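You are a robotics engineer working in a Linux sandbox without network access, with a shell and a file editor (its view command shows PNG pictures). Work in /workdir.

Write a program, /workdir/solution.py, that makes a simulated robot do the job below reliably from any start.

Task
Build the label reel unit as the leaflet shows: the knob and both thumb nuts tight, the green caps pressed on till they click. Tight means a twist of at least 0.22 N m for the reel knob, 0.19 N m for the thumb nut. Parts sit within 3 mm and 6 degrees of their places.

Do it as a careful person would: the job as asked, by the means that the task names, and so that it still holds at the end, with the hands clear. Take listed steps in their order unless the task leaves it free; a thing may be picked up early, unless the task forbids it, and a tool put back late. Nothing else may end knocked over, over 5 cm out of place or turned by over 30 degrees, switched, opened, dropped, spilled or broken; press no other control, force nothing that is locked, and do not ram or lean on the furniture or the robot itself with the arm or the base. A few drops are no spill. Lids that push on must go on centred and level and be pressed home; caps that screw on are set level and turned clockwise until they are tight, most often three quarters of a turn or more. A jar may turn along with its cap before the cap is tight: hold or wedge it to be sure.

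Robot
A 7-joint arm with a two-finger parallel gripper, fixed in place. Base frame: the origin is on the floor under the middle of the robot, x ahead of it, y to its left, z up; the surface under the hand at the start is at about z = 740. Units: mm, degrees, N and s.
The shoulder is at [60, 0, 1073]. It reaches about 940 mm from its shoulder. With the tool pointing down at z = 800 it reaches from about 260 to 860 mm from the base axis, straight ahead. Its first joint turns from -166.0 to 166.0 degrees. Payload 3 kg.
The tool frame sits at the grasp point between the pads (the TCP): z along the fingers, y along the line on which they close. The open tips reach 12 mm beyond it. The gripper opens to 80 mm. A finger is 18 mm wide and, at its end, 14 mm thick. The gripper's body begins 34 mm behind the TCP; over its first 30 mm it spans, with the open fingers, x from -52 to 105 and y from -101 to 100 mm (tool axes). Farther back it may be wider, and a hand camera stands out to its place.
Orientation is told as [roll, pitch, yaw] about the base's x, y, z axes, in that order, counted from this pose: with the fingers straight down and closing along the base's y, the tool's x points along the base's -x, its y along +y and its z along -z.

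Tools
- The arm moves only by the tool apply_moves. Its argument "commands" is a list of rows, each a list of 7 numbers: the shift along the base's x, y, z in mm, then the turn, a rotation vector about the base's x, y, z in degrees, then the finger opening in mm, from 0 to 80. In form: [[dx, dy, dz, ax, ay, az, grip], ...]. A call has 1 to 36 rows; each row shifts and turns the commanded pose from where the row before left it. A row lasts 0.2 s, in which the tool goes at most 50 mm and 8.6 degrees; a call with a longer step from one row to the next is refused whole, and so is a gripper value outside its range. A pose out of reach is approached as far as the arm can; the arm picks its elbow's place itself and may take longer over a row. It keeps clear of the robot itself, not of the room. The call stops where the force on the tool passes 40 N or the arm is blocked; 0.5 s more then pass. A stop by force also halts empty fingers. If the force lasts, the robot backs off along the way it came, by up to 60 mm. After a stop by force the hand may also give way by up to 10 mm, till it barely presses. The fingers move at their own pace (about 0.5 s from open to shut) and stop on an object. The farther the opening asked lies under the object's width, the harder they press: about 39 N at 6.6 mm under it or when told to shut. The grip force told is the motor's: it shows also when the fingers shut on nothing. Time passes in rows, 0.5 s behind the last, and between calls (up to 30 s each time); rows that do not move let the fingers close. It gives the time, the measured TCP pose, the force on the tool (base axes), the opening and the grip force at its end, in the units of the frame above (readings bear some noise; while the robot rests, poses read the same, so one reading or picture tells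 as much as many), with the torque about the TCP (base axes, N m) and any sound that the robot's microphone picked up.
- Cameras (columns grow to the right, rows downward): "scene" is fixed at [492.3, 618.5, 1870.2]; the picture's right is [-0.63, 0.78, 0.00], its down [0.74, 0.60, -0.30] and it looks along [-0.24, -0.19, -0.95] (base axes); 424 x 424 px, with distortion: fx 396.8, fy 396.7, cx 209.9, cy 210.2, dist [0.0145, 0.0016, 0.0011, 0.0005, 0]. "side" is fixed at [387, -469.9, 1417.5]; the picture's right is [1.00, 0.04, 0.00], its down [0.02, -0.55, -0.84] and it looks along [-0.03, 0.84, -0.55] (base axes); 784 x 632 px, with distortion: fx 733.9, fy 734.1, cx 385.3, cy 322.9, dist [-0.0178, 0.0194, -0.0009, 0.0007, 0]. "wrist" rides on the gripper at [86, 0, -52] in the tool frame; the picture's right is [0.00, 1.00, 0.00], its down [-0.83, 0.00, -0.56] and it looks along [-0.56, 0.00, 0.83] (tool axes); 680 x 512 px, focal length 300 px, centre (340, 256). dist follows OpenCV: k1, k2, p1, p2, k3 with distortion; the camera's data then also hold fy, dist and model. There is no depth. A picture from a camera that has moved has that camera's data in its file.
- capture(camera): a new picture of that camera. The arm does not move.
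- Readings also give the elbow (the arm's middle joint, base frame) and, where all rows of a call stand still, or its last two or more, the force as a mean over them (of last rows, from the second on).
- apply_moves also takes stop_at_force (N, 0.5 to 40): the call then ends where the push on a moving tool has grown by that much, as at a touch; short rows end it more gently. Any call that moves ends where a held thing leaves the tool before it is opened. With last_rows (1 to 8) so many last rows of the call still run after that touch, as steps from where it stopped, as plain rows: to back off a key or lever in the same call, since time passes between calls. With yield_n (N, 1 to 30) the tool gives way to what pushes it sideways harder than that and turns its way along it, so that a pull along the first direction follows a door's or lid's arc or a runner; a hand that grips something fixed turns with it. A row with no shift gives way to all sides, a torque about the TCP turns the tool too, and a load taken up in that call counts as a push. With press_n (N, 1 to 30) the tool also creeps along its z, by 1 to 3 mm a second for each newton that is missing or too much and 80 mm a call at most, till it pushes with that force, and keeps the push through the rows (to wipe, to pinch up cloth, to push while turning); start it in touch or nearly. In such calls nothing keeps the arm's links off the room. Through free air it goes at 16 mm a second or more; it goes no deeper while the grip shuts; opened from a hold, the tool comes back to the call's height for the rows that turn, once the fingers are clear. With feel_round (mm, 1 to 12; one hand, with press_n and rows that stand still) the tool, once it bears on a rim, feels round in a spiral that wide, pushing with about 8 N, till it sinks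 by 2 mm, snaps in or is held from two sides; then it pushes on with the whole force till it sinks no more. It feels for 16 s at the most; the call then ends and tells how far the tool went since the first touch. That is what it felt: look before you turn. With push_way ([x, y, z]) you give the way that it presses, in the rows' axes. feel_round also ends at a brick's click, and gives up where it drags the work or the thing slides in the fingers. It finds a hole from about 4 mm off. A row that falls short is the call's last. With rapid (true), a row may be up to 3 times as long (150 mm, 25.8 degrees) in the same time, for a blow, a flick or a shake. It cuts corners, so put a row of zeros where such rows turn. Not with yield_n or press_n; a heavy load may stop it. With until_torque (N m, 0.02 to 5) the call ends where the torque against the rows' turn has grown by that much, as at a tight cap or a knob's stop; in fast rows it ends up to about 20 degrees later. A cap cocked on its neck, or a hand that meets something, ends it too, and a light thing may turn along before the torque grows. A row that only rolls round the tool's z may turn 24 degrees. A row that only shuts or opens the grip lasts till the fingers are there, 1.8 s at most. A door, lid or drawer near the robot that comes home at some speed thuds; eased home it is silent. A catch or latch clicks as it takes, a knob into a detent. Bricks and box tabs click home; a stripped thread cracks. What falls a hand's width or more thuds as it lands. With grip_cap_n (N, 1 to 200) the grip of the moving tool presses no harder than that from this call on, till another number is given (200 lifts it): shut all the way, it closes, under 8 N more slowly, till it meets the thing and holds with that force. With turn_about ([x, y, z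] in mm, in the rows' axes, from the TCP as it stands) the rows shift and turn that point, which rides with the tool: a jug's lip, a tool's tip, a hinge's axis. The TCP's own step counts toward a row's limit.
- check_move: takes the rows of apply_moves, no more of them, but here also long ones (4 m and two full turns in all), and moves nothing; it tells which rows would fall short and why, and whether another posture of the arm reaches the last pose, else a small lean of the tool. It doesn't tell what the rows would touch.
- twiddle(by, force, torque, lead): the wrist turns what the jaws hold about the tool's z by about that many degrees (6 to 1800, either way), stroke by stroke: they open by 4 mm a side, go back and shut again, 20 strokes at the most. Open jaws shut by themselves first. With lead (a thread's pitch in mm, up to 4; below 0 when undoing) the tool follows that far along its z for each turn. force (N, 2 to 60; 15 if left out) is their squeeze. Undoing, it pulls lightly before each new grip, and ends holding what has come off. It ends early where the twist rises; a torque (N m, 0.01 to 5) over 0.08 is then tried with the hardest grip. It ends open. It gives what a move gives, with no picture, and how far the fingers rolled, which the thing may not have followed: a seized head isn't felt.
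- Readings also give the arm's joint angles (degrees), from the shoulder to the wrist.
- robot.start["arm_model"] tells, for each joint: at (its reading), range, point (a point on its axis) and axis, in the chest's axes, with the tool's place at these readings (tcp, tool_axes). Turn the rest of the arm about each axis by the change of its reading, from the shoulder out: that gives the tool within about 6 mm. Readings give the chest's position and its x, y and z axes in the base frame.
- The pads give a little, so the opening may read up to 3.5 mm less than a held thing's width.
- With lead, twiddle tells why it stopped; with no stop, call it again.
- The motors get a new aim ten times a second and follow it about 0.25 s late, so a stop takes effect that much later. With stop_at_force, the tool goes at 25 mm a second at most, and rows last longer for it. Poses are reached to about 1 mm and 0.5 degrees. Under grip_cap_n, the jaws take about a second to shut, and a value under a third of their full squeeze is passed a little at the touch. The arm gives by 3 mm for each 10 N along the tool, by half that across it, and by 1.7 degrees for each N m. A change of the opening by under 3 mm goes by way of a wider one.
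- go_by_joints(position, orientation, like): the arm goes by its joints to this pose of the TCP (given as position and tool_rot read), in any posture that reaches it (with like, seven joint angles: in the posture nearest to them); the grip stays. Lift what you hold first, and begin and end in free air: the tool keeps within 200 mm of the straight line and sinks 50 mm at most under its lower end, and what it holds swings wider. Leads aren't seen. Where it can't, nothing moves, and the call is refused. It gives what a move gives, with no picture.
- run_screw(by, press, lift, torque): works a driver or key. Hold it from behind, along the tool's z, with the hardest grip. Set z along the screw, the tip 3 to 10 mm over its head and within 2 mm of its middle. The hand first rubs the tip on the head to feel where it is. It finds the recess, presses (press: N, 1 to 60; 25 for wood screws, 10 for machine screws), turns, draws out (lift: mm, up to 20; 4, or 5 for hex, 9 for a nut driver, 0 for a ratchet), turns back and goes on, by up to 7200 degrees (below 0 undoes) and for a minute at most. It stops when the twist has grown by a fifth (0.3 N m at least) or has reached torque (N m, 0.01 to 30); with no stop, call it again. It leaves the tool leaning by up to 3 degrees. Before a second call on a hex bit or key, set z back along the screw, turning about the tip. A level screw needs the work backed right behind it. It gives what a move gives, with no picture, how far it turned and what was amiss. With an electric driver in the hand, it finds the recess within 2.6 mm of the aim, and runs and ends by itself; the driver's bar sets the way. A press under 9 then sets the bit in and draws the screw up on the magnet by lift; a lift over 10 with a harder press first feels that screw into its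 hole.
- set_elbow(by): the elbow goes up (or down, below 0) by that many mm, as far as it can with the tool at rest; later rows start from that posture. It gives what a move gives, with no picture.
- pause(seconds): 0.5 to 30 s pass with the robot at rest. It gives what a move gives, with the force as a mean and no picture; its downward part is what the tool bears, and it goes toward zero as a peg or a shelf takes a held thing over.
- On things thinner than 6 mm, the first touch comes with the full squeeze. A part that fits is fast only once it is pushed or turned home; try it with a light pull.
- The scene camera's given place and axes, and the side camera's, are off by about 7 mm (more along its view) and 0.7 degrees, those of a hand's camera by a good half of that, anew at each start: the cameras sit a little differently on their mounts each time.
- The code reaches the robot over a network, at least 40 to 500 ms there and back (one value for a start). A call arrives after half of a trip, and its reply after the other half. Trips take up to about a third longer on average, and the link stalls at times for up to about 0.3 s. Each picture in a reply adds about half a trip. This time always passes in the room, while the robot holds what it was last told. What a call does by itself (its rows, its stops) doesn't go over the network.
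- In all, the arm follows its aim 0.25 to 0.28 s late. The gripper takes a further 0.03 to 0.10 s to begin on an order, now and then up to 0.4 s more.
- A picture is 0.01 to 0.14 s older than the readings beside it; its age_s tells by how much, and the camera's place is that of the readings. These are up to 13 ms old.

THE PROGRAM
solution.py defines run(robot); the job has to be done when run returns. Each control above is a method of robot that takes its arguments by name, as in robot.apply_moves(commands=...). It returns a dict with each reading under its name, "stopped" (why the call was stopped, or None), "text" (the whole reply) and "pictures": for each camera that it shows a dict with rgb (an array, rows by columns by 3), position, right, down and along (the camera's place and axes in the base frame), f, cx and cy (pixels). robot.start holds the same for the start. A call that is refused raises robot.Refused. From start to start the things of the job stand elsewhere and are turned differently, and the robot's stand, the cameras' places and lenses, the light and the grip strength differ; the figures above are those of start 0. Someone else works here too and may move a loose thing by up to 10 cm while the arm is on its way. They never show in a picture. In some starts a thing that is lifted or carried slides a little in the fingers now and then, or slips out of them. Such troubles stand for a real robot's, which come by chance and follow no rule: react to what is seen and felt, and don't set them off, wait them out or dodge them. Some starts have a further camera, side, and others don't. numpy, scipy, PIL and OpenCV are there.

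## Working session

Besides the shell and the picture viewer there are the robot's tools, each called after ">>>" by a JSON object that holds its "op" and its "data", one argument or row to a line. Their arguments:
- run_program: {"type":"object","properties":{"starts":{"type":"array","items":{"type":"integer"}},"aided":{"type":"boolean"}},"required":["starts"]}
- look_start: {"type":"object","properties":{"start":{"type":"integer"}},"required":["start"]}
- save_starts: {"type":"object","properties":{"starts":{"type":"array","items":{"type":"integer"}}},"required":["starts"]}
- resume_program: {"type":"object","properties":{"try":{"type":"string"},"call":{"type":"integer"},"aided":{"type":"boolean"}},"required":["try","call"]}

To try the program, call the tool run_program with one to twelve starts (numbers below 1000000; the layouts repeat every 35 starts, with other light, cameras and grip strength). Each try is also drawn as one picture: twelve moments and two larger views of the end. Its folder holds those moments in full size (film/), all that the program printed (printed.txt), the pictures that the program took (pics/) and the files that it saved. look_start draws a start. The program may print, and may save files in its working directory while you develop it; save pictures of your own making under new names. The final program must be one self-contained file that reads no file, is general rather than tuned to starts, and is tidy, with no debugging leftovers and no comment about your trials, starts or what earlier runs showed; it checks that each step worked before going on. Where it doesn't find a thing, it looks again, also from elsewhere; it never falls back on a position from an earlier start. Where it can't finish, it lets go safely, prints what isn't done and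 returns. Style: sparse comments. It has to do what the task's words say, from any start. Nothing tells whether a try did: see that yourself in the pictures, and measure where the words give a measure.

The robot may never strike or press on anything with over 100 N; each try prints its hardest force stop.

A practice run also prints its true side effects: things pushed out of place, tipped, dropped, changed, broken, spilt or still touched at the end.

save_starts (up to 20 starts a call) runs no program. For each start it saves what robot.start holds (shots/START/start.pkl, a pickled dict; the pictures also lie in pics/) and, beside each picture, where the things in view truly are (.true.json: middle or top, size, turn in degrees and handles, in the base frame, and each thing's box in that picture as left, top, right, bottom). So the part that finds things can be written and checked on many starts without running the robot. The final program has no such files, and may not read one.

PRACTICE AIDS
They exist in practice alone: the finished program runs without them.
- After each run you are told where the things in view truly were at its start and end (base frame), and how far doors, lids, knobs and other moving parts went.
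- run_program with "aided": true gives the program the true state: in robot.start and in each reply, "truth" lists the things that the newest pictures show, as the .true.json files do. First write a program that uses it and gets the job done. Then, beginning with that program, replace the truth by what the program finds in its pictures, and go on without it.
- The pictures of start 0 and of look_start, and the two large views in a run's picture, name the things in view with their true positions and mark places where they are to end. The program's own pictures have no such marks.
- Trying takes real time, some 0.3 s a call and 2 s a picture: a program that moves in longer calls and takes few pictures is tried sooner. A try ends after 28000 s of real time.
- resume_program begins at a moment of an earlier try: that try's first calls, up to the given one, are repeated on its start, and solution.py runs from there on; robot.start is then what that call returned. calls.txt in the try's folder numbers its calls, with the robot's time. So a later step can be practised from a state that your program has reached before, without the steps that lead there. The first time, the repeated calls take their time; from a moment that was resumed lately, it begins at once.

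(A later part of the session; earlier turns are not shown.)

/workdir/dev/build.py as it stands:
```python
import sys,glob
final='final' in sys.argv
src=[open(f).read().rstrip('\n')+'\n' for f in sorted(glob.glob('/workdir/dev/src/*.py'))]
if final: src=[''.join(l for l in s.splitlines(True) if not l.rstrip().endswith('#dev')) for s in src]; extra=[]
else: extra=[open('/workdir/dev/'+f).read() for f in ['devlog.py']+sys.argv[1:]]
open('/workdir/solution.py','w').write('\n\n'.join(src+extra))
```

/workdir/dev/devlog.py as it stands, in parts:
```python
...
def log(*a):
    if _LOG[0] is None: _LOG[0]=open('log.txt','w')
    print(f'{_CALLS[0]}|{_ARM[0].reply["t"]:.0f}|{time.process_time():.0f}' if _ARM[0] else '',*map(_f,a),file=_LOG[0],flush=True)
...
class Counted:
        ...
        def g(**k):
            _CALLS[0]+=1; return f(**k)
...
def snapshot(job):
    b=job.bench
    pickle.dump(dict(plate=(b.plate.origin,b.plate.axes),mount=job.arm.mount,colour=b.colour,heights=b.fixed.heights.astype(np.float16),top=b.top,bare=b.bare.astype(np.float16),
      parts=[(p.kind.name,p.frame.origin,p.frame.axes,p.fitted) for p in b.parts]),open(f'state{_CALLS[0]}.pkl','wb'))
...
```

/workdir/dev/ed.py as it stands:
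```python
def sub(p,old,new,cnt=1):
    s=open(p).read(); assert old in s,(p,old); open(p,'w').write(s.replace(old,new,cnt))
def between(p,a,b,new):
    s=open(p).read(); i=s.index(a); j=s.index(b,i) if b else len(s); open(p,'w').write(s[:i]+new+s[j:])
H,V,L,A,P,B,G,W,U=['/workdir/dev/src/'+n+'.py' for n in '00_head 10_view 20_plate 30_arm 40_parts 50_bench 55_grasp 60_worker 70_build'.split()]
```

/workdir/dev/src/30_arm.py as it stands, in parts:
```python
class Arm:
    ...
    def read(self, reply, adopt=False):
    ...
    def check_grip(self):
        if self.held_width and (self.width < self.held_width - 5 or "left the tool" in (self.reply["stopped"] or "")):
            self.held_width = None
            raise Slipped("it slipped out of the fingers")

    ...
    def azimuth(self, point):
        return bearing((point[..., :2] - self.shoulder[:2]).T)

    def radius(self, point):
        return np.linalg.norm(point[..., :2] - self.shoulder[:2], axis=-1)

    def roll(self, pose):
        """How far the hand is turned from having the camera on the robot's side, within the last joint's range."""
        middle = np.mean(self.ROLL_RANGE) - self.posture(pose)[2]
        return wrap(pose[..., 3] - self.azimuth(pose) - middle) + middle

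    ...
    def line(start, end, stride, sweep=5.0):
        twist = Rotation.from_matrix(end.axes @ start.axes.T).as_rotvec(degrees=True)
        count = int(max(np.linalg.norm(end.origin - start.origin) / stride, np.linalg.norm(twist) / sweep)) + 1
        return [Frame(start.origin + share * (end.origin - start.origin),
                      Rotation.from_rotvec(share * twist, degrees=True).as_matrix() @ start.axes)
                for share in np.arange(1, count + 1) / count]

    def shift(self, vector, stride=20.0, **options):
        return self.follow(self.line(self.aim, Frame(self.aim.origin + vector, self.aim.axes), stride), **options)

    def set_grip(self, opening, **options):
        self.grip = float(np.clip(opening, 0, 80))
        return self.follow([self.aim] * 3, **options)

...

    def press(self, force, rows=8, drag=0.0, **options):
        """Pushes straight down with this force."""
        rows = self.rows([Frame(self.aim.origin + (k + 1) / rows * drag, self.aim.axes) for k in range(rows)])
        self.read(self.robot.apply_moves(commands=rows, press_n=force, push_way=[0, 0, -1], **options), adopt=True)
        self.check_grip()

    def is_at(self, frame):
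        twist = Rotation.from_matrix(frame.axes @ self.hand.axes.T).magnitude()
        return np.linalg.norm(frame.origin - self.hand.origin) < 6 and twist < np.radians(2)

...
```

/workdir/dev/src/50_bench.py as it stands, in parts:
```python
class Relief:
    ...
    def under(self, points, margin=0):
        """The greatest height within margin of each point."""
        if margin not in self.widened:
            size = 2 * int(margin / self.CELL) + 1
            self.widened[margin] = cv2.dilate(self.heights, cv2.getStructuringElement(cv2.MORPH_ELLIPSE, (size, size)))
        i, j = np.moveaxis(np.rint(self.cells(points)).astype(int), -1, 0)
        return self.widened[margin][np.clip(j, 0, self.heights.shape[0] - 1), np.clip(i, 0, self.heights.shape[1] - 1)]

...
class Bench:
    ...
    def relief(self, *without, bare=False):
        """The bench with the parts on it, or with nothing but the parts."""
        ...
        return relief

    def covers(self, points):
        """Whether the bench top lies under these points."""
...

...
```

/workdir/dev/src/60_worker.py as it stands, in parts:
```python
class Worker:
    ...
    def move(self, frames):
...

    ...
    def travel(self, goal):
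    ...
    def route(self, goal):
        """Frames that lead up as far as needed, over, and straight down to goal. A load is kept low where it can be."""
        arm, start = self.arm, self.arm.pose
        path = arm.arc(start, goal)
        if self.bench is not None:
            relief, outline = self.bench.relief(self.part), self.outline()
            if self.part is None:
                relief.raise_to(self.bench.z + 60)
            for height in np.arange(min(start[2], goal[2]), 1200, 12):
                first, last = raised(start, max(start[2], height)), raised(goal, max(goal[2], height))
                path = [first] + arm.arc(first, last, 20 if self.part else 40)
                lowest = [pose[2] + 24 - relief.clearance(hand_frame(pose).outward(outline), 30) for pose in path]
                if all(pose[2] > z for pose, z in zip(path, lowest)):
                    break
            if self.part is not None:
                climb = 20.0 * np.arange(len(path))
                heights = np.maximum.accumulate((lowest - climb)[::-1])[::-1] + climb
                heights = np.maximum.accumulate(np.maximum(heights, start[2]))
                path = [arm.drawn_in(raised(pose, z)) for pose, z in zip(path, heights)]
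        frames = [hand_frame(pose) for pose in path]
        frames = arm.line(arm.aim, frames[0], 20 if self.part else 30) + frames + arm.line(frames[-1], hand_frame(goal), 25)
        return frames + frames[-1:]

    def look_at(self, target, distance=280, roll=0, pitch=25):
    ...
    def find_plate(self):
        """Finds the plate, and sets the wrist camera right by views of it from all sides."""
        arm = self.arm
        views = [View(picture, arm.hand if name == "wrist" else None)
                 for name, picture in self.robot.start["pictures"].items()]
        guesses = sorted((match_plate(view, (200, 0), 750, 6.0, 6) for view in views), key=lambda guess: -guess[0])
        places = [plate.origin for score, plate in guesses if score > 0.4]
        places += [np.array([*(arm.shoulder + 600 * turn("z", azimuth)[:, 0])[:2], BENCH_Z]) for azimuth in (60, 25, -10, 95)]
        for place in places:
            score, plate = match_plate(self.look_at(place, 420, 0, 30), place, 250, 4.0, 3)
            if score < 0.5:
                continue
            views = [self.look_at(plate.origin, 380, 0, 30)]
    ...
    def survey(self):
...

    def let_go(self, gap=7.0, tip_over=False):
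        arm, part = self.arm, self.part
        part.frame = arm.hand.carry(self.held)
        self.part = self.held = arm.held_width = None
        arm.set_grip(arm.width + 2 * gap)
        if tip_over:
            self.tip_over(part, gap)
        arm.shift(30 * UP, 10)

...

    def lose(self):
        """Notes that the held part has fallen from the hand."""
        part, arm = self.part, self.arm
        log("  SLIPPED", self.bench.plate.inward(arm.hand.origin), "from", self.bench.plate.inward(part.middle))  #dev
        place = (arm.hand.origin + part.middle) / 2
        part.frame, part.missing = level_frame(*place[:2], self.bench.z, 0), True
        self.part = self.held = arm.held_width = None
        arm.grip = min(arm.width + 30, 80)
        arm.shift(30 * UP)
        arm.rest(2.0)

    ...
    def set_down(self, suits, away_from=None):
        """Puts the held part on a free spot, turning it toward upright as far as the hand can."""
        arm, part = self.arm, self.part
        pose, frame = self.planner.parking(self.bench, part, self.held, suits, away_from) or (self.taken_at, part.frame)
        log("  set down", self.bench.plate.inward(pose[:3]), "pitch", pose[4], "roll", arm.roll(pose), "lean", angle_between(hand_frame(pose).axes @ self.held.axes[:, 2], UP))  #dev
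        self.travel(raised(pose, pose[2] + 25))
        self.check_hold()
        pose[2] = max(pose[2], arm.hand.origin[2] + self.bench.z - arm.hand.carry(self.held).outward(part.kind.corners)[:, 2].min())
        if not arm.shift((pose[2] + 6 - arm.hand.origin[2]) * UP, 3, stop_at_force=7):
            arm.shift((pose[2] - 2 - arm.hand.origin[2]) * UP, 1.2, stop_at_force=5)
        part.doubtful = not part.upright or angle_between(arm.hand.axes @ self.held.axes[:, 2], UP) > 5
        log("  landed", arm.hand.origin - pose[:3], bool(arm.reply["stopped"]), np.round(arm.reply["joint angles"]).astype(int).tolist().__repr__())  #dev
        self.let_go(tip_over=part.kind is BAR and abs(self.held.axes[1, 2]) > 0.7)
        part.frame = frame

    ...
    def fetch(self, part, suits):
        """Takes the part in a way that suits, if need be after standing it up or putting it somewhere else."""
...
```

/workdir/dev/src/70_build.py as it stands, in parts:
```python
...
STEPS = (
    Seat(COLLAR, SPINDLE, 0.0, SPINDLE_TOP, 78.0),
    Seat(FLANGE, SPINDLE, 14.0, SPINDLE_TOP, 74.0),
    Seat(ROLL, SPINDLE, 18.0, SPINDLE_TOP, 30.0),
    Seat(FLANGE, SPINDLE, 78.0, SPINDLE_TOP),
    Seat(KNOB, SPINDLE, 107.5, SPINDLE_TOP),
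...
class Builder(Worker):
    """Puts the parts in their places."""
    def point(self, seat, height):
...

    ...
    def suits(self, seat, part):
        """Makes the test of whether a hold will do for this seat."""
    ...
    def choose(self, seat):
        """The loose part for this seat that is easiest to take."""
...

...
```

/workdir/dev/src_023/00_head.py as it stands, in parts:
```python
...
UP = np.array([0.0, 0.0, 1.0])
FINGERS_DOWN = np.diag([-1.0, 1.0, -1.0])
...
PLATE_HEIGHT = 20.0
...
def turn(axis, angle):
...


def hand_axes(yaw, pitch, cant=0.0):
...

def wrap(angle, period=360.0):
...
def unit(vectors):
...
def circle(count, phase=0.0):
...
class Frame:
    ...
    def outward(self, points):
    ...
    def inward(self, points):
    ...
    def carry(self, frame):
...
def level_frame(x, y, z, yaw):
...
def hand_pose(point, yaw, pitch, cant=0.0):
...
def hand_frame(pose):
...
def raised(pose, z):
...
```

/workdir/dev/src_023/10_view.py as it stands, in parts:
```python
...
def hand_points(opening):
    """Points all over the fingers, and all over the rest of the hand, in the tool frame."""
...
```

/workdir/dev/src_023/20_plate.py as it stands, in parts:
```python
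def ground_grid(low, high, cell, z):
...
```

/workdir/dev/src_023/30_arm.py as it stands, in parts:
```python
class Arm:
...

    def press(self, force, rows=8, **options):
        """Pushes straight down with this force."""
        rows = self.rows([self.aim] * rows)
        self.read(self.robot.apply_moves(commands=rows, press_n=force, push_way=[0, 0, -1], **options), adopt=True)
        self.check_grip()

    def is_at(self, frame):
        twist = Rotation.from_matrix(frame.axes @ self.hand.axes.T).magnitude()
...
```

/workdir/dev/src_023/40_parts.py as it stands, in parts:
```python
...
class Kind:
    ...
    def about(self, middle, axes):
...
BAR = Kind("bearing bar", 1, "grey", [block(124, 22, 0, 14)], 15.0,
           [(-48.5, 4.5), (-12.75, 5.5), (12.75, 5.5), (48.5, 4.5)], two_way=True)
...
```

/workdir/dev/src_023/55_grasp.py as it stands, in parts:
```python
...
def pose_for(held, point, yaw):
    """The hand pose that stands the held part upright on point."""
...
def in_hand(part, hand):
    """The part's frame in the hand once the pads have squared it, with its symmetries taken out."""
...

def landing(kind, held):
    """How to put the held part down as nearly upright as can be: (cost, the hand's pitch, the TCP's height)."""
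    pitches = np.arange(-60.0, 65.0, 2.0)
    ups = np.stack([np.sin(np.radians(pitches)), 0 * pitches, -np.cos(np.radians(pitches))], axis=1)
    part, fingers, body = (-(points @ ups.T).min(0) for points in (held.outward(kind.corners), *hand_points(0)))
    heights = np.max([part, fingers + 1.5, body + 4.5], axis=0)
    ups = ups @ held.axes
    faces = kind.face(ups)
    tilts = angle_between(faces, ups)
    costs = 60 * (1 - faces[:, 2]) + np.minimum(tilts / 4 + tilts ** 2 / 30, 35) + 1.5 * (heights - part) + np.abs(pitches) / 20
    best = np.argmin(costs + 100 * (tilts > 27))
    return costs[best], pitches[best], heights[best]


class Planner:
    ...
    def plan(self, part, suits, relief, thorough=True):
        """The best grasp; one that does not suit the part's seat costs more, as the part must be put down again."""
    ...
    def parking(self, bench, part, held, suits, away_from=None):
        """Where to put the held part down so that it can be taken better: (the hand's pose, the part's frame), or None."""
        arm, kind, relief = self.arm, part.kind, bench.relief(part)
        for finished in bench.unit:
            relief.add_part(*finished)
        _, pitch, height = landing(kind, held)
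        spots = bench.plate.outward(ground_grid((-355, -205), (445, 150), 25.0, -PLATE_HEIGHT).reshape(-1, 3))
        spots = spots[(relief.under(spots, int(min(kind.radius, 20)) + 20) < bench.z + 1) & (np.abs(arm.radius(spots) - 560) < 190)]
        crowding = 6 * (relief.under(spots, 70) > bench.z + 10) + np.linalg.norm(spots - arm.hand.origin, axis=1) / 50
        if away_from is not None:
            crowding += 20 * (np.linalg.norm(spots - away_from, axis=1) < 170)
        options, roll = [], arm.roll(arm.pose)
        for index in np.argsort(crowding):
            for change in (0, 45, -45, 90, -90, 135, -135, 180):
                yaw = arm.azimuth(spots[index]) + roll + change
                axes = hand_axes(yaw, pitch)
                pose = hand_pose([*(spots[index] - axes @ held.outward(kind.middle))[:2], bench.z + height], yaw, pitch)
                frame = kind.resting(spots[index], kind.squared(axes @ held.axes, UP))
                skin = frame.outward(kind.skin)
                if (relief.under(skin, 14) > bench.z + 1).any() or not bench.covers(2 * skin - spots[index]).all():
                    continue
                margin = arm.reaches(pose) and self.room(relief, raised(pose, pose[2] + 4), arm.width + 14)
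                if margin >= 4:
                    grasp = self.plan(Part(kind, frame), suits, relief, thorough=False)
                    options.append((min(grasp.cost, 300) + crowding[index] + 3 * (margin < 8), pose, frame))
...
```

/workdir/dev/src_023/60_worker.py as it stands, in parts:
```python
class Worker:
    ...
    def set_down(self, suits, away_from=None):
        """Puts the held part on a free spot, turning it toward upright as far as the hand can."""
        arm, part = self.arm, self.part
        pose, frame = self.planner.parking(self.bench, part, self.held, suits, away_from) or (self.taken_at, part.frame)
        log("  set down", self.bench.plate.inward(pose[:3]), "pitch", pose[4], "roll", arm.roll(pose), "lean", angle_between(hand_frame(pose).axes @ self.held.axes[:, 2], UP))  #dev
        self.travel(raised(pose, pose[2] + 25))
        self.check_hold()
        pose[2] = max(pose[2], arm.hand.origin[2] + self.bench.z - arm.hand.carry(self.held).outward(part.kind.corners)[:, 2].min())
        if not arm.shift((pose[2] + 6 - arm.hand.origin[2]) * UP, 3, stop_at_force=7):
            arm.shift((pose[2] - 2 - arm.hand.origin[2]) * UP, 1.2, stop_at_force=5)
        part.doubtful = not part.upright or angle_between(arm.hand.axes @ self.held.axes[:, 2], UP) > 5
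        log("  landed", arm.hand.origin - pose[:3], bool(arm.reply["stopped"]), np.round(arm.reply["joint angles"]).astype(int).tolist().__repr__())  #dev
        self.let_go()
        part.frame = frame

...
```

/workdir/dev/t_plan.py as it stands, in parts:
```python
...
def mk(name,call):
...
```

```bash
cd /workdir/dev && python3 - <<'E'
exec(open('ed.py').read())
between(W,'    def let_go(self','    def lose(self','''    def let_go(self, gap=7.0):
        """Opens the fingers and lifts them clear; a canted hand first nudges the part past its balance."""
        arm, closing = self.arm, self.arm.aim.axes[:, 1]
        self.part.frame = arm.hand.carry(self.held)
        self.part = self.held = arm.held_width = None
        if abs(closing[2]) > 0.3:
            downhill = unit(closing * [-1, -1, 0] * closing[2])
            arm.set_grip(arm.width + 4.5)
            arm.shift(10 * downhill + 2 * UP, 1.5)
            arm.shift(12 * (downhill + UP), 3)
        else:
            arm.set_grip(arm.width + 2 * gap)
        arm.shift(30 * UP, 10)

''')
sub(W,"self.let_go(tip_over=part.kind is BAR and abs(self.held.axes[1, 2]) > 0.7)","self.let_go()")
between(A,'    def press(self','    def is_at','''    def press(self, force, rows=8, **options):
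        """Pushes straight down with this force."""
        rows = self.rows([self.aim] * rows)
        self.read(self.robot.apply_moves(commands=rows, press_n=force, push_way=[0, 0, -1], **options), adopt=True)
        self.check_grip()

''')
between(G,'def landing(','    heights = ','''def landing(kind, held):
    """How to put the held part down as nearly upright as can be: (cost, the hand's pitch and cant, the TCP's height).

    No pitch rights the bar from its narrow edge, so that is put down canted, ready to tip over.
    """
    pitches = np.arange(-60.0, 65.0, 2.0)
    cant = 26.0 if kind is BAR and abs(held.axes[1, 2]) > 0.7 else 0.0
    ups = hand_axes(0 * pitches, pitches, 0 * pitches + cant)[:, 2]
    part, fingers, body = (-(points @ ups.T).min(0) for points in (held.outward(kind.corners), *hand_points(20)))
''')
sub(G,'return costs[best], pitches[best], heights[best]','return costs[best], (pitches[best], cant), heights[best]')
sub(G,'_, pitch, height = landing(kind, held)','_, lean, height = landing(kind, held)')
sub(G,'axes = hand_axes(yaw, pitch)\n                pose = hand_pose([*(spots[index] - axes @ held.outward(kind.middle))[:2], bench.z + height], yaw, pitch)','axes = hand_axes(yaw, *lean)\n                pose = hand_pose([*(spots[index] - axes @ held.outward(kind.middle))[:2], bench.z + height], yaw, *lean)')
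sub(G,'''        if away_from is not None:
            crowding +=''','''        crowding += sum(~bench.covers(spots + 90 * way) for way in circle(8)) * 1.5
        if away_from is not None:
            crowding +=''')
E
cat > x9.py <<'E'
def bar_truth(w,part):
    w.look_at(part.middle,380); t=[t for t in w.arm.truth if t['name'].endswith('bar')]
    log('  BAR',repr([(np.round(w.bench.plate.inward(x['centre'])).tolist(),x.get('tilt')) for x in t])); return t[0] if t else None
def on_edge(w,part,drop):
    arm=w.arm; b=w.bench
    w.fetch(part,is_level); rel=b.relief(part)
    spots=b.plate.outward(ground_grid((-260,-110),(445,60),15.,-PLATE_HEIGHT).reshape(-1,3)); spots=spots[abs(arm.radius(spots)-560)<130]
    spot=spots[np.argmin(sum((rel.under(spots,m)>b.z+1)*1.+(rel.under(spots,m)>b.z+30) for m in range(30,120,10)))]
    pose=hand_pose(spot+125*UP,arm.azimuth(spot),0); w.travel(pose)
    w.move(arm.line(arm.aim,Frame(arm.aim.origin,arm.aim.axes@turn('x',drop)),10)); arm.shift(-22*UP,4,stop_at_force=6)
    w.part=w.held=arm.held_width=None; arm.set_grip(arm.width+16); back=-arm.aim.axes[:,2]*[1,1,0]
    arm.read(w.robot.apply_moves(commands=[[*map(float,70*back),0,0,0,arm.grip]],rapid=True),adopt=True)
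    arm.shift(70*UP); w.move(arm.line(arm.aim,Frame(arm.aim.origin,hand_axes(pose[3],0)),10))
    part.frame=level_frame(*spot,0)
def run(robot):
    w=Builder(Counted(robot)); rng=np.random.default_rng(int(np.asarray(robot.start['pictures']['wrist']['rgb']).sum()))
    try:
        w.survey(); snapshot(w); part=w.choose(STEPS[12]); edge=False
        while w.arm.reply['t']<430:
          try:
            if edge: log('== tip'); w.fetch(part,any_hold); w.set_down(is_level)
            else: drop=rng.choice([80,90,100]); log('== edge',drop); on_edge(w,part,drop)
            t=bar_truth(w,part); edge=abs(t.get('tilt',0)-90)<20; part.doubtful=edge or abs(wrap(t.get('tilt',0),180))>3
            part.frame=BAR.about(np.array(t['centre']),turn('z',t['yaw']))
          except Slipped: w.lose()
    except Exception: log(traceback.format_exc())
E
python3 build.py x9.py; cat > t_x.py <<'E'
exec(open('/workdir/dev/t_plan.py').read().split("if __name__")[0])
w,b=mk('024_start43',415); part=w.choose(STEPS[12])
part.frame=BAR.about(np.array([471.0,218.0,751]),turn('z',-19)@turn('x',90))
su=w.suits(STEPS[12],part); t=time.time(); g=w.planner.plan(part,su,b.relief(part)); print(g,time.time()-t)
held=in_hand(part,hand_frame(g.pose)); print(landing(BAR,held)); w.arm.width=14; w.arm.aim=w.arm.hand=hand_frame(g.pose)
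p,f=w.planner.parking(b,part,held,su); print(b.plate.inward(p[:3]),p,w.arm.roll(p),time.time()-t)
w.part=part; w.held=held; w.arm.aim=w.arm.hand=hand_frame(raised(g.pose,g.pose[2]+25)); w.arm.reply['joint angles'][6]=-w.arm.roll(g.pose)
print(np.array([b.plate.inward(f.origin) for f in w.route(pose_for(Frame([0,0,15],FINGERS_DOWN),w.point(STEPS[12],120),b.plate.yaw))]).round().tolist())
E
python3 t_x.py
```

```text
Grasp(cost=np.float64(88.76799971249115), pose=array([471., 218., 757., -19., -20.,   0.]), opening=np.float64(30.00003819888418)) 1.4766664505004883
(np.float64(70.65158174984974), (np.float64(64.0), 26.0), np.float64(63.133005855788404))
[ 100.99 -179.81   43.13] [470.69 214.25 803.05 -18.69  64.    26.  ] -46.278739105344656 138.0817928314209
[[99.0, -177.0, 34.0], [99.0, -177.0, 45.0], [99.0, -177.0, 45.0], [97.0, -168.0, 65.0], [95.0, -150.0, 85.0], [91.0, -133.0, 92.0], [87.0, -115.0, 109.0], [83.0, -97.0, 129.0], [78.0, -79.0, 149.0], [73.0, -62.0, 153.0], [67.0, -44.0, 156.0], [63.0, -35.0, 157.0], [63.0, -35.0, 135.0], [63.0, -35.0, 135.0]]
```

```bash
cd /workdir; ls; ls dev dev/src; wc -l dev/src/*
```

```text
dev
pics
runs
shots
solution.py
start0
dev:
all.txt
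ba.pkl
ba.py
ba2.py
build.py
collect.py
dbg.py
devlog.py
ed.py
ik.py
l11.png
l14.png
l16.png
l19.png
l21.png
l23.png
l7.png
lg.sh
load.py
ov.py
scenes0.png
scenes1.png
scenes2.png
sets.py
src
src_015
src_016
src_020
src_023
sum.sh
synth.pkl
synth.py
t.png
t16.png
t2.png
t6.py
t_all.py
t_cal.py
t_cap.py
t_cap2.py
t_close.py
t_col.py
t_collar.png
t_det.py
t_dims.py
t_hold.py
t_knob.png
t_lay.py
t_misc.py
t_none.py
t_p26.py
t_plan.py
t_plate.py
t_seat.py
t_shove.py
t_x.py
tri.py
truth.py
viz.py
x1.py
x2.py
x3.py
x4.py
x5.py
x6.py
x7.py
x8.py
x9.py
xexp.py
xlib.py
xres.py

dev/src:
00_head.py
10_view.py
20_plate.py
30_arm.py
40_parts.py
50_bench.py
55_grasp.py
60_worker.py
70_build.py
  111 dev/src/00_head.py
  140 dev/src/10_view.py
  104 dev/src/20_plate.py
  207 dev/src/30_arm.py
  231 dev/src/40_parts.py
  265 dev/src/50_bench.py
  195 dev/src/55_grasp.py
  358 dev/src/60_worker.py
  304 dev/src/70_build.py
 1915 total
```

```bash
cd /workdir/dev; cat src/00_head.py; cat src/55_grasp.py
```

```text
"""Builds the label reel unit, step by step as its leaflet shows.

Lengths are in mm and angles in degrees. A hand pose is [x, y, z, yaw, pitch, cant].
"""
import collections
import contextlib
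import functools
import itertools

import cv2
import numpy as np
from scipy.optimize import least_squares
from scipy.spatial.transform import Rotation

UP = np.array([0.0, 0.0, 1.0])
FINGERS_DOWN = np.diag([-1.0, 1.0, -1.0])
LENS = np.array([86.0, 0.0, -52.0])
LENS_AXIS = np.array([-0.562, 0.0, 0.827])
BENCH_Z = 740.0

# The base plate, from the middle of its top: x to the right, y away from its label.
PLATE_HALF = (129.8, 74.9)
PLATE_HEIGHT = 20.0
LABEL = (-5.1, 95.1, -70.1, -55.9)
SPINDLE = (-75.0, 15.0)
DRIVE_SHAFT, PRESSURE_SHAFT = (50.75, -35.0), (76.25, -35.0)
GUIDE_SHAFTS = ((30.0, 45.0), (100.0, 45.0))
POSTS = ((15.0, -35.0), (112.0, -35.0))
PINS = ((-76.0, -58.0), (-54.0, -58.0))
SHAFTS = (DRIVE_SHAFT, PRESSURE_SHAFT) + GUIDE_SHAFTS
SPINDLE_TOP, SPINDLE_SHOULDER = 114.5, 97.5
SHAFT_TOP, POST_TOP, STUD_TOP, PIN_TOP = 77.0, 68.0, 95.5, 16.0


class Trouble(Exception):
    """A step did not go as it should."""


class Slipped(Trouble):
    """The part has left the fingers."""


def turn(axis, angle):
    return Rotation.from_euler(axis, angle, degrees=True).as_matrix()


def hand_axes(yaw, pitch, cant=0.0):
    return turn("ZYX", np.transpose([yaw, pitch, cant])) @ FINGERS_DOWN


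def wrap(angle, period=360.0):
    return (angle + period / 2) % period - period / 2


def bearing(vector):
    return np.degrees(np.arctan2(vector[1], vector[0]))


def unit(vectors):
    return vectors / (np.linalg.norm(vectors, axis=-1, keepdims=True) + 1e-12)


def angle_between(first, second):
    return np.degrees(np.arccos(np.clip((unit(first) * unit(second)).sum(-1), -1, 1)))


def swing(start, end):
    """The least turn that takes one direction to another."""
    return Rotation.from_rotvec(unit(np.cross(start, end)) * angle_between(start, end), degrees=True).as_matrix()


def circle(count, phase=0.0):
    angles = phase + np.arange(count) * 2 * np.pi / count
    return np.stack([np.cos(angles), np.sin(angles), 0 * angles], axis=1)


class Frame:
    def __init__(self, origin, axes):
        self.origin, self.axes = np.array(origin, float), np.array(axes, float)

    @property
    def yaw(self):
        return bearing(self.axes[:, 0])

    def outward(self, points):
        return np.asarray(points, float) @ self.axes.T + self.origin

    def inward(self, points):
        return (np.asarray(points, float) - self.origin) @ self.axes

    def carry(self, frame):
        return Frame(self.outward(frame.origin), self.axes @ frame.axes)

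    def locate(self, frame):
        return Frame(self.inward(frame.origin), self.axes.T @ frame.axes)


def level_frame(x, y, z, yaw):
    return Frame([x, y, z], turn("z", yaw))


def hand_pose(point, yaw, pitch, cant=0.0):
    return np.array([*point, yaw, pitch, cant])


def hand_frame(pose):
    return Frame(pose[:3], hand_axes(*pose[3:]))


def raised(pose, z):
    return np.array([*pose[:2], z, *pose[3:]])
Grasp = collections.namedtuple("Grasp", "cost pose opening")
NO_GRASP = Grasp(np.inf, None, None)


def pose_for(held, point, yaw):
    """The hand pose that stands the held part upright on point."""
    pitch = np.degrees(np.arctan2(held.axes[0, 2], -held.axes[2, 2]))
    return hand_pose(point - hand_axes(yaw, pitch) @ held.origin, yaw, pitch)


def any_hold(held):
    return True


def is_level(held):
    """Whether the part stands straight between the pads, on the tool's axis."""
    return held.axes[2, 2] < -np.cos(np.radians(4)) and abs(held.origin[0]) < 2.5


def in_hand(part, hand):
    """The part's frame in the hand once the pads have squared it, with its symmetries taken out."""
    kind, held = part.kind, hand.locate(part.frame)
    axes = kind.squared(held.axes, np.array([0.0, 1.0, 0.0]))
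    if abs(axes[1, 2]) < 0.5:
        spin = 90 - bearing(axes[1])
        axes = axes @ turn("z", -spin if kind.round else round(spin / 90) % 2 * 90 - spin)
    if kind.two_way and axes[2, 2] > 0:
        axes = axes @ turn("y", 180)
    return kind.about(held.outward(kind.middle) * [1, 0, 1], axes)


def seen_hold(kind, held, view):
    """The part's place in the hand as the view shows it; it stays as it was unless the view clearly says otherwise."""
    hand, frame = view.hand, view.hand.carry(held)
    freedom = np.zeros((3, 6))
    freedom[:2, :3] = hand.axes.T[[0, 2]] * 0.5
    freedom[2, 3:] = hand.axes[:, 1]
    slides = [-slide * UP for slide in (0, 4, 8, 12, 16)] + [side * hand.axes[:, 0] for side in (-10, -5, 5, 10)]
    fits = [fit_edges(kind, Frame(frame.origin + slide, frame.axes), [view], 4 * freedom, (10, 6, 3, 1.5)) for slide in slides]
    moved, share = max(fits, key=lambda fit: fit[1])
    _, unmoved = fit_edges(kind, frame, [view], freedom, (3, 2, 1.5))
    log("  hold", unmoved, hand.locate(moved).origin - held.origin, angle_between(moved.axes[:, 2], frame.axes[:, 2]), share, "SLID" * int(share > unmoved + 0.17))  #dev
    return hand.locate(moved) if share > unmoved + 0.17 else held


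def landing(kind, held):
    """How to put the held part down as nearly upright as can be: (cost, the hand's pitch and cant, the TCP's height).

    No pitch rights the bar from its narrow edge, so that is put down canted, ready to tip over.
    """
    pitches = np.arange(-60.0, 65.0, 2.0)
    cant = 26.0 if kind is BAR and abs(held.axes[1, 2]) > 0.7 else 0.0
    ups = hand_axes(0 * pitches, pitches, 0 * pitches + cant)[:, 2]
    part, fingers, body = (-(points @ ups.T).min(0) for points in (held.outward(kind.corners), *hand_points(20)))
    heights = np.max([part, fingers + 1.5, body + 4.5], axis=0)
    ups = ups @ held.axes
    faces = kind.face(ups)
    tilts = angle_between(faces, ups)
    costs = 60 * (1 - faces[:, 2]) + np.minimum(tilts / 4 + tilts ** 2 / 30, 35) + 1.5 * (heights - part) + np.abs(pitches) / 20
    best = np.argmin(costs + 100 * (tilts > 27))
    return costs[best], (pitches[best], cant), heights[best]


class Planner:
    """Works out how the hand can get at things."""
    ROOM_COSTS = {0: np.inf, 2: 13, 4: 5, 8: 1.5, 14: 0}

    def __init__(self, arm):
        self.arm = arm

    def room(self, relief, pose, opening):
        """The sideways margin that the hand keeps as it comes straight down to pose; 0 if it would touch."""
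        fingers, body = map(hand_frame(pose).outward, hand_points(round(opening)))
        wrist = self.arm.shoulder + self.arm.wrist(pose)
        body = np.concatenate([body, wrist + 70 * circle(12) - 30 * UP, wrist + 35 * circle(6) - 70 * UP])
        best = 0
        for margin, wider in ((2, 3), (4, 7), (8, 11), (14, 17)):
            if relief.clearance(fingers, margin) < 1.5 or relief.clearance(body, wider) < 2 + margin / 3:
                break
            best = margin
        return best

    def poses(self, part, relief, cramped):
        """Hand poses round the part, with their costs and skews; in a cramped place also canted and off-centre ones."""
        kind, frame, solid = part.kind, part.frame, part.kind.solids[-1]
        if part.upright:
            anchors = [(frame.outward((kind.hold + extra) * UP), extra) for extra in (0.0, 2.0, 4.5)]
        else:
            inset = min(9.0, (solid.high - solid.low) / 2)
            levels = {solid.low + inset, solid.high - inset, (solid.low + solid.high) / 2}
            anchors = [(frame.outward(level * UP) + rise * UP, rise / 3) for level in levels for rise in (3, 6, 9)]
        offsets = (0,) if not cramped else np.arange(-52, 53, 13) if kind is BAR else (0, 3.5, -3.5, 7, -7)
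        level_axis = frame.axes[:, 2 if kind.round else np.argmin(np.abs(frame.axes[2]))]
        yaws = np.arange(0, 360, 7.5) + (0 if kind.round and part.upright else bearing(level_axis))
        angles = np.array(list(itertools.product(yaws, np.arange(-35, 51, 5.0), (0, 5, -5, 10, -10) if cramped else (0,))))
        axes = hand_axes(*angles.T)
        across = axes[..., 1] @ frame.axes
        skews = angle_between(across, kind.face(across))
        fit = (skews < 13 + angle_between(frame.axes[2], kind.face(frame.axes[2])) / 2) & (kind.width(across) < 68)
        angles, axes, skews = angles[fit], axes[fit], skews[fit]
        ahead = unit(np.cross(axes[..., 1], UP)) if kind.round else frame.axes[:, 0] * [1, 1, 0]
        samples = np.concatenate([points[::9] for points in hand_points(round(kind.width(across).min() + 5))])
        spine = frame.outward(np.arange(solid.low + 1, solid.high - 1)[-25:, None] * UP)
        found = []
        for (anchor, extra), offset in itertools.product(anchors, offsets if fit.any() else ()):
            poses = np.hstack([anchor + offset * ahead + 0 * angles, angles])
            costs = extra + abs(offset) / (8 if kind is BAR else 1.5) + skews / 1.5 + np.abs(angles[:, 1]) / 6
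            costs += np.abs(self.arm.roll(poses)) / 60
            costs += sum(8 * (np.abs(wrap(angles[:, 0] - failed[3])) < 20) for failed in part.failed_grasps)
            good = self.arm.reaches(poses) & (np.abs((anchor - part.middle) @ axes[..., 1].T) < 4 + 40 * part.upright)
            if kind.round and part.upright:
                x, _, z = np.moveaxis((spine - poses[:, None, :3]) @ axes, -1, 0)
                good &= ((np.abs(x) < 8) & (z < 11)).sum(1) > 3 + kind.radius / 60 * np.abs(angles[:, 2])
            good[good] = relief.clearance(poses[good, None, :3] + samples @ axes[good].transpose(0, 2, 1), 2) > 1.5
            found += zip(costs[good], poses[good], skews[good])
        return sorted(found, key=lambda entry: entry[0])

    def plan(self, part, suits, relief, thorough=True):
        """The best grasp; one that does not suit the part's seat costs more, as the part must be put down again."""
        kind, best = part.kind, NO_GRASP
        for cramped in (False, True):
            if cramped and (not thorough or best.cost < (18 if part.upright else np.inf)):
                break
            weighed = 0
            for cost, pose, skew in self.poses(part, relief, cramped):
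                if cost >= best.cost or cramped and weighed > 300:
                    break
                hand = hand_frame(pose)
                width = kind.width(hand.axes[:, 1] @ part.frame.axes) + skew / 3
                openings = [(extra + self.ROOM_COSTS[self.room(relief, pose, opening)], opening)
                            for extra, opening in ((0, min(width + 16, 80)), (4, width + 8), (11, width + 5))]
                extra, opening = min(openings)
                if cost + extra >= best.cost:
                    continue
                held, weighed = in_hand(part, hand), weighed + 1
                if held.outward(kind.corners)[:, 2].min() > -31:
                    cost += extra + (0 if suits(held) else 12 + landing(kind, held)[0])
                    cost += 3 * relief.hides(part.middle[None], hand.outward(LENS) + 40 * UP)[0]
                    best = min(best, Grasp(cost, pose, opening), key=lambda grasp: grasp.cost)
        return best

    def parking(self, bench, part, held, suits, away_from=None):
        """Where to put the held part down so that it can be taken better: (the hand's pose, the part's frame), or None."""
        arm, kind, relief = self.arm, part.kind, bench.relief(part)
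        for finished in bench.unit:
            relief.add_part(*finished)
        _, lean, height = landing(kind, held)
        spots = bench.plate.outward(ground_grid((-355, -205), (445, 150), 25.0, -PLATE_HEIGHT).reshape(-1, 3))
        spots = spots[(relief.under(spots, int(min(kind.radius, 20)) + 20) < bench.z + 1) & (np.abs(arm.radius(spots) - 560) < 190)]
        crowding = 6 * (relief.under(spots, 70) > bench.z + 10) + np.linalg.norm(spots - arm.hand.origin, axis=1) / 50
        crowding += sum(~bench.covers(spots + 90 * way) for way in circle(8)) * 1.5
        if away_from is not None:
            crowding += 20 * (np.linalg.norm(spots - away_from, axis=1) < 170)
        options, roll = [], arm.roll(arm.pose)
        for index in np.argsort(crowding):
            for change in (0, 45, -45, 90, -90, 135, -135, 180):
                yaw = arm.azimuth(spots[index]) + roll + change
                axes = hand_axes(yaw, *lean)
                pose = hand_pose([*(spots[index] - axes @ held.outward(kind.middle))[:2], bench.z + height], yaw, *lean)
                frame = kind.resting(spots[index], kind.squared(axes @ held.axes, UP))
                skin = frame.outward(kind.skin)
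                if (relief.under(skin, 14) > bench.z + 1).any() or not bench.covers(2 * skin - spots[index]).all():
                    continue
                margin = arm.reaches(pose) and self.room(relief, raised(pose, pose[2] + 4), arm.width + 14)
                if margin >= 4:
                    grasp = self.plan(Part(kind, frame), suits, relief, thorough=False)
                    options.append((min(grasp.cost, 300) + crowding[index] + 3 * (margin < 8), pose, frame))
                    if grasp.cost < 4 or kind.round and frame.axes[2, 2] > 0.9:
                        break
            least = min((option[0] for option in options), default=np.inf)
            if least < crowding[index] + 4 or len(options) >= (12 if least < 300 else 60):
                break
        return min(options, key=lambda option: option[0])[1:] if options else None

    def shove(self, bench, part, suits):
        """How to push the part to where it can be gripped: (starting pose, way, length), or None."""
        kind, frame, relief, crowded = part.kind, part.frame, bench.relief(part), bench.relief()
        skin, floor = frame.outward(kind.skin), bench.floor(part.middle[None])[0]
        pushes = collections.defaultdict(list)
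        for angle in frame.yaw + np.arange(0, 360, 45 if kind.round else 90):
            way = turn("z", angle)[:, 0]
            back = ((part.middle - skin) @ way).max() + 10 * (part.middle[2] > floor + 13)
            for aside, pitch, turned in itertools.product((0, 3, -3, 6, -6), sorted(np.arange(-30, 31, 2.5), key=abs), (90, -90, 0, 180)):
                places = [part.middle - (back + gap) * way + aside * np.cross(UP, way) for gap in (22, 13)]
                poses = (hand_pose([*place[:2], floor + 18 + abs(pitch) / 10], angle + turned, pitch) for place in places)
                pushes[angle] += itertools.islice((pose for pose in poses if self.room(crowded, pose, 0) and self.arm.reaches(pose)), 1)
        for length, angle in itertools.product(range(15, 330, 15), pushes):
            step = length * turn("z", angle)[:, 0]
            if (relief.under(skin + step, 2) > floor + 1).any() or not bench.covers(part.middle + step + 40 * unit(step)):
                pushes[angle] = []
            pushes[angle] = [pose for pose in pushes[angle]
                             if self.arm.reaches(pose + [*step, 0, 0, 0]) and self.room(relief, pose + [*step, 0, 0, 0], 0)]
            if pushes[angle] and self.plan(Part(kind, Frame(frame.origin + step, frame.axes)), suits, relief, False).pose is not None:
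                return pushes[angle][0], unit(step), length + 20
        return None
```

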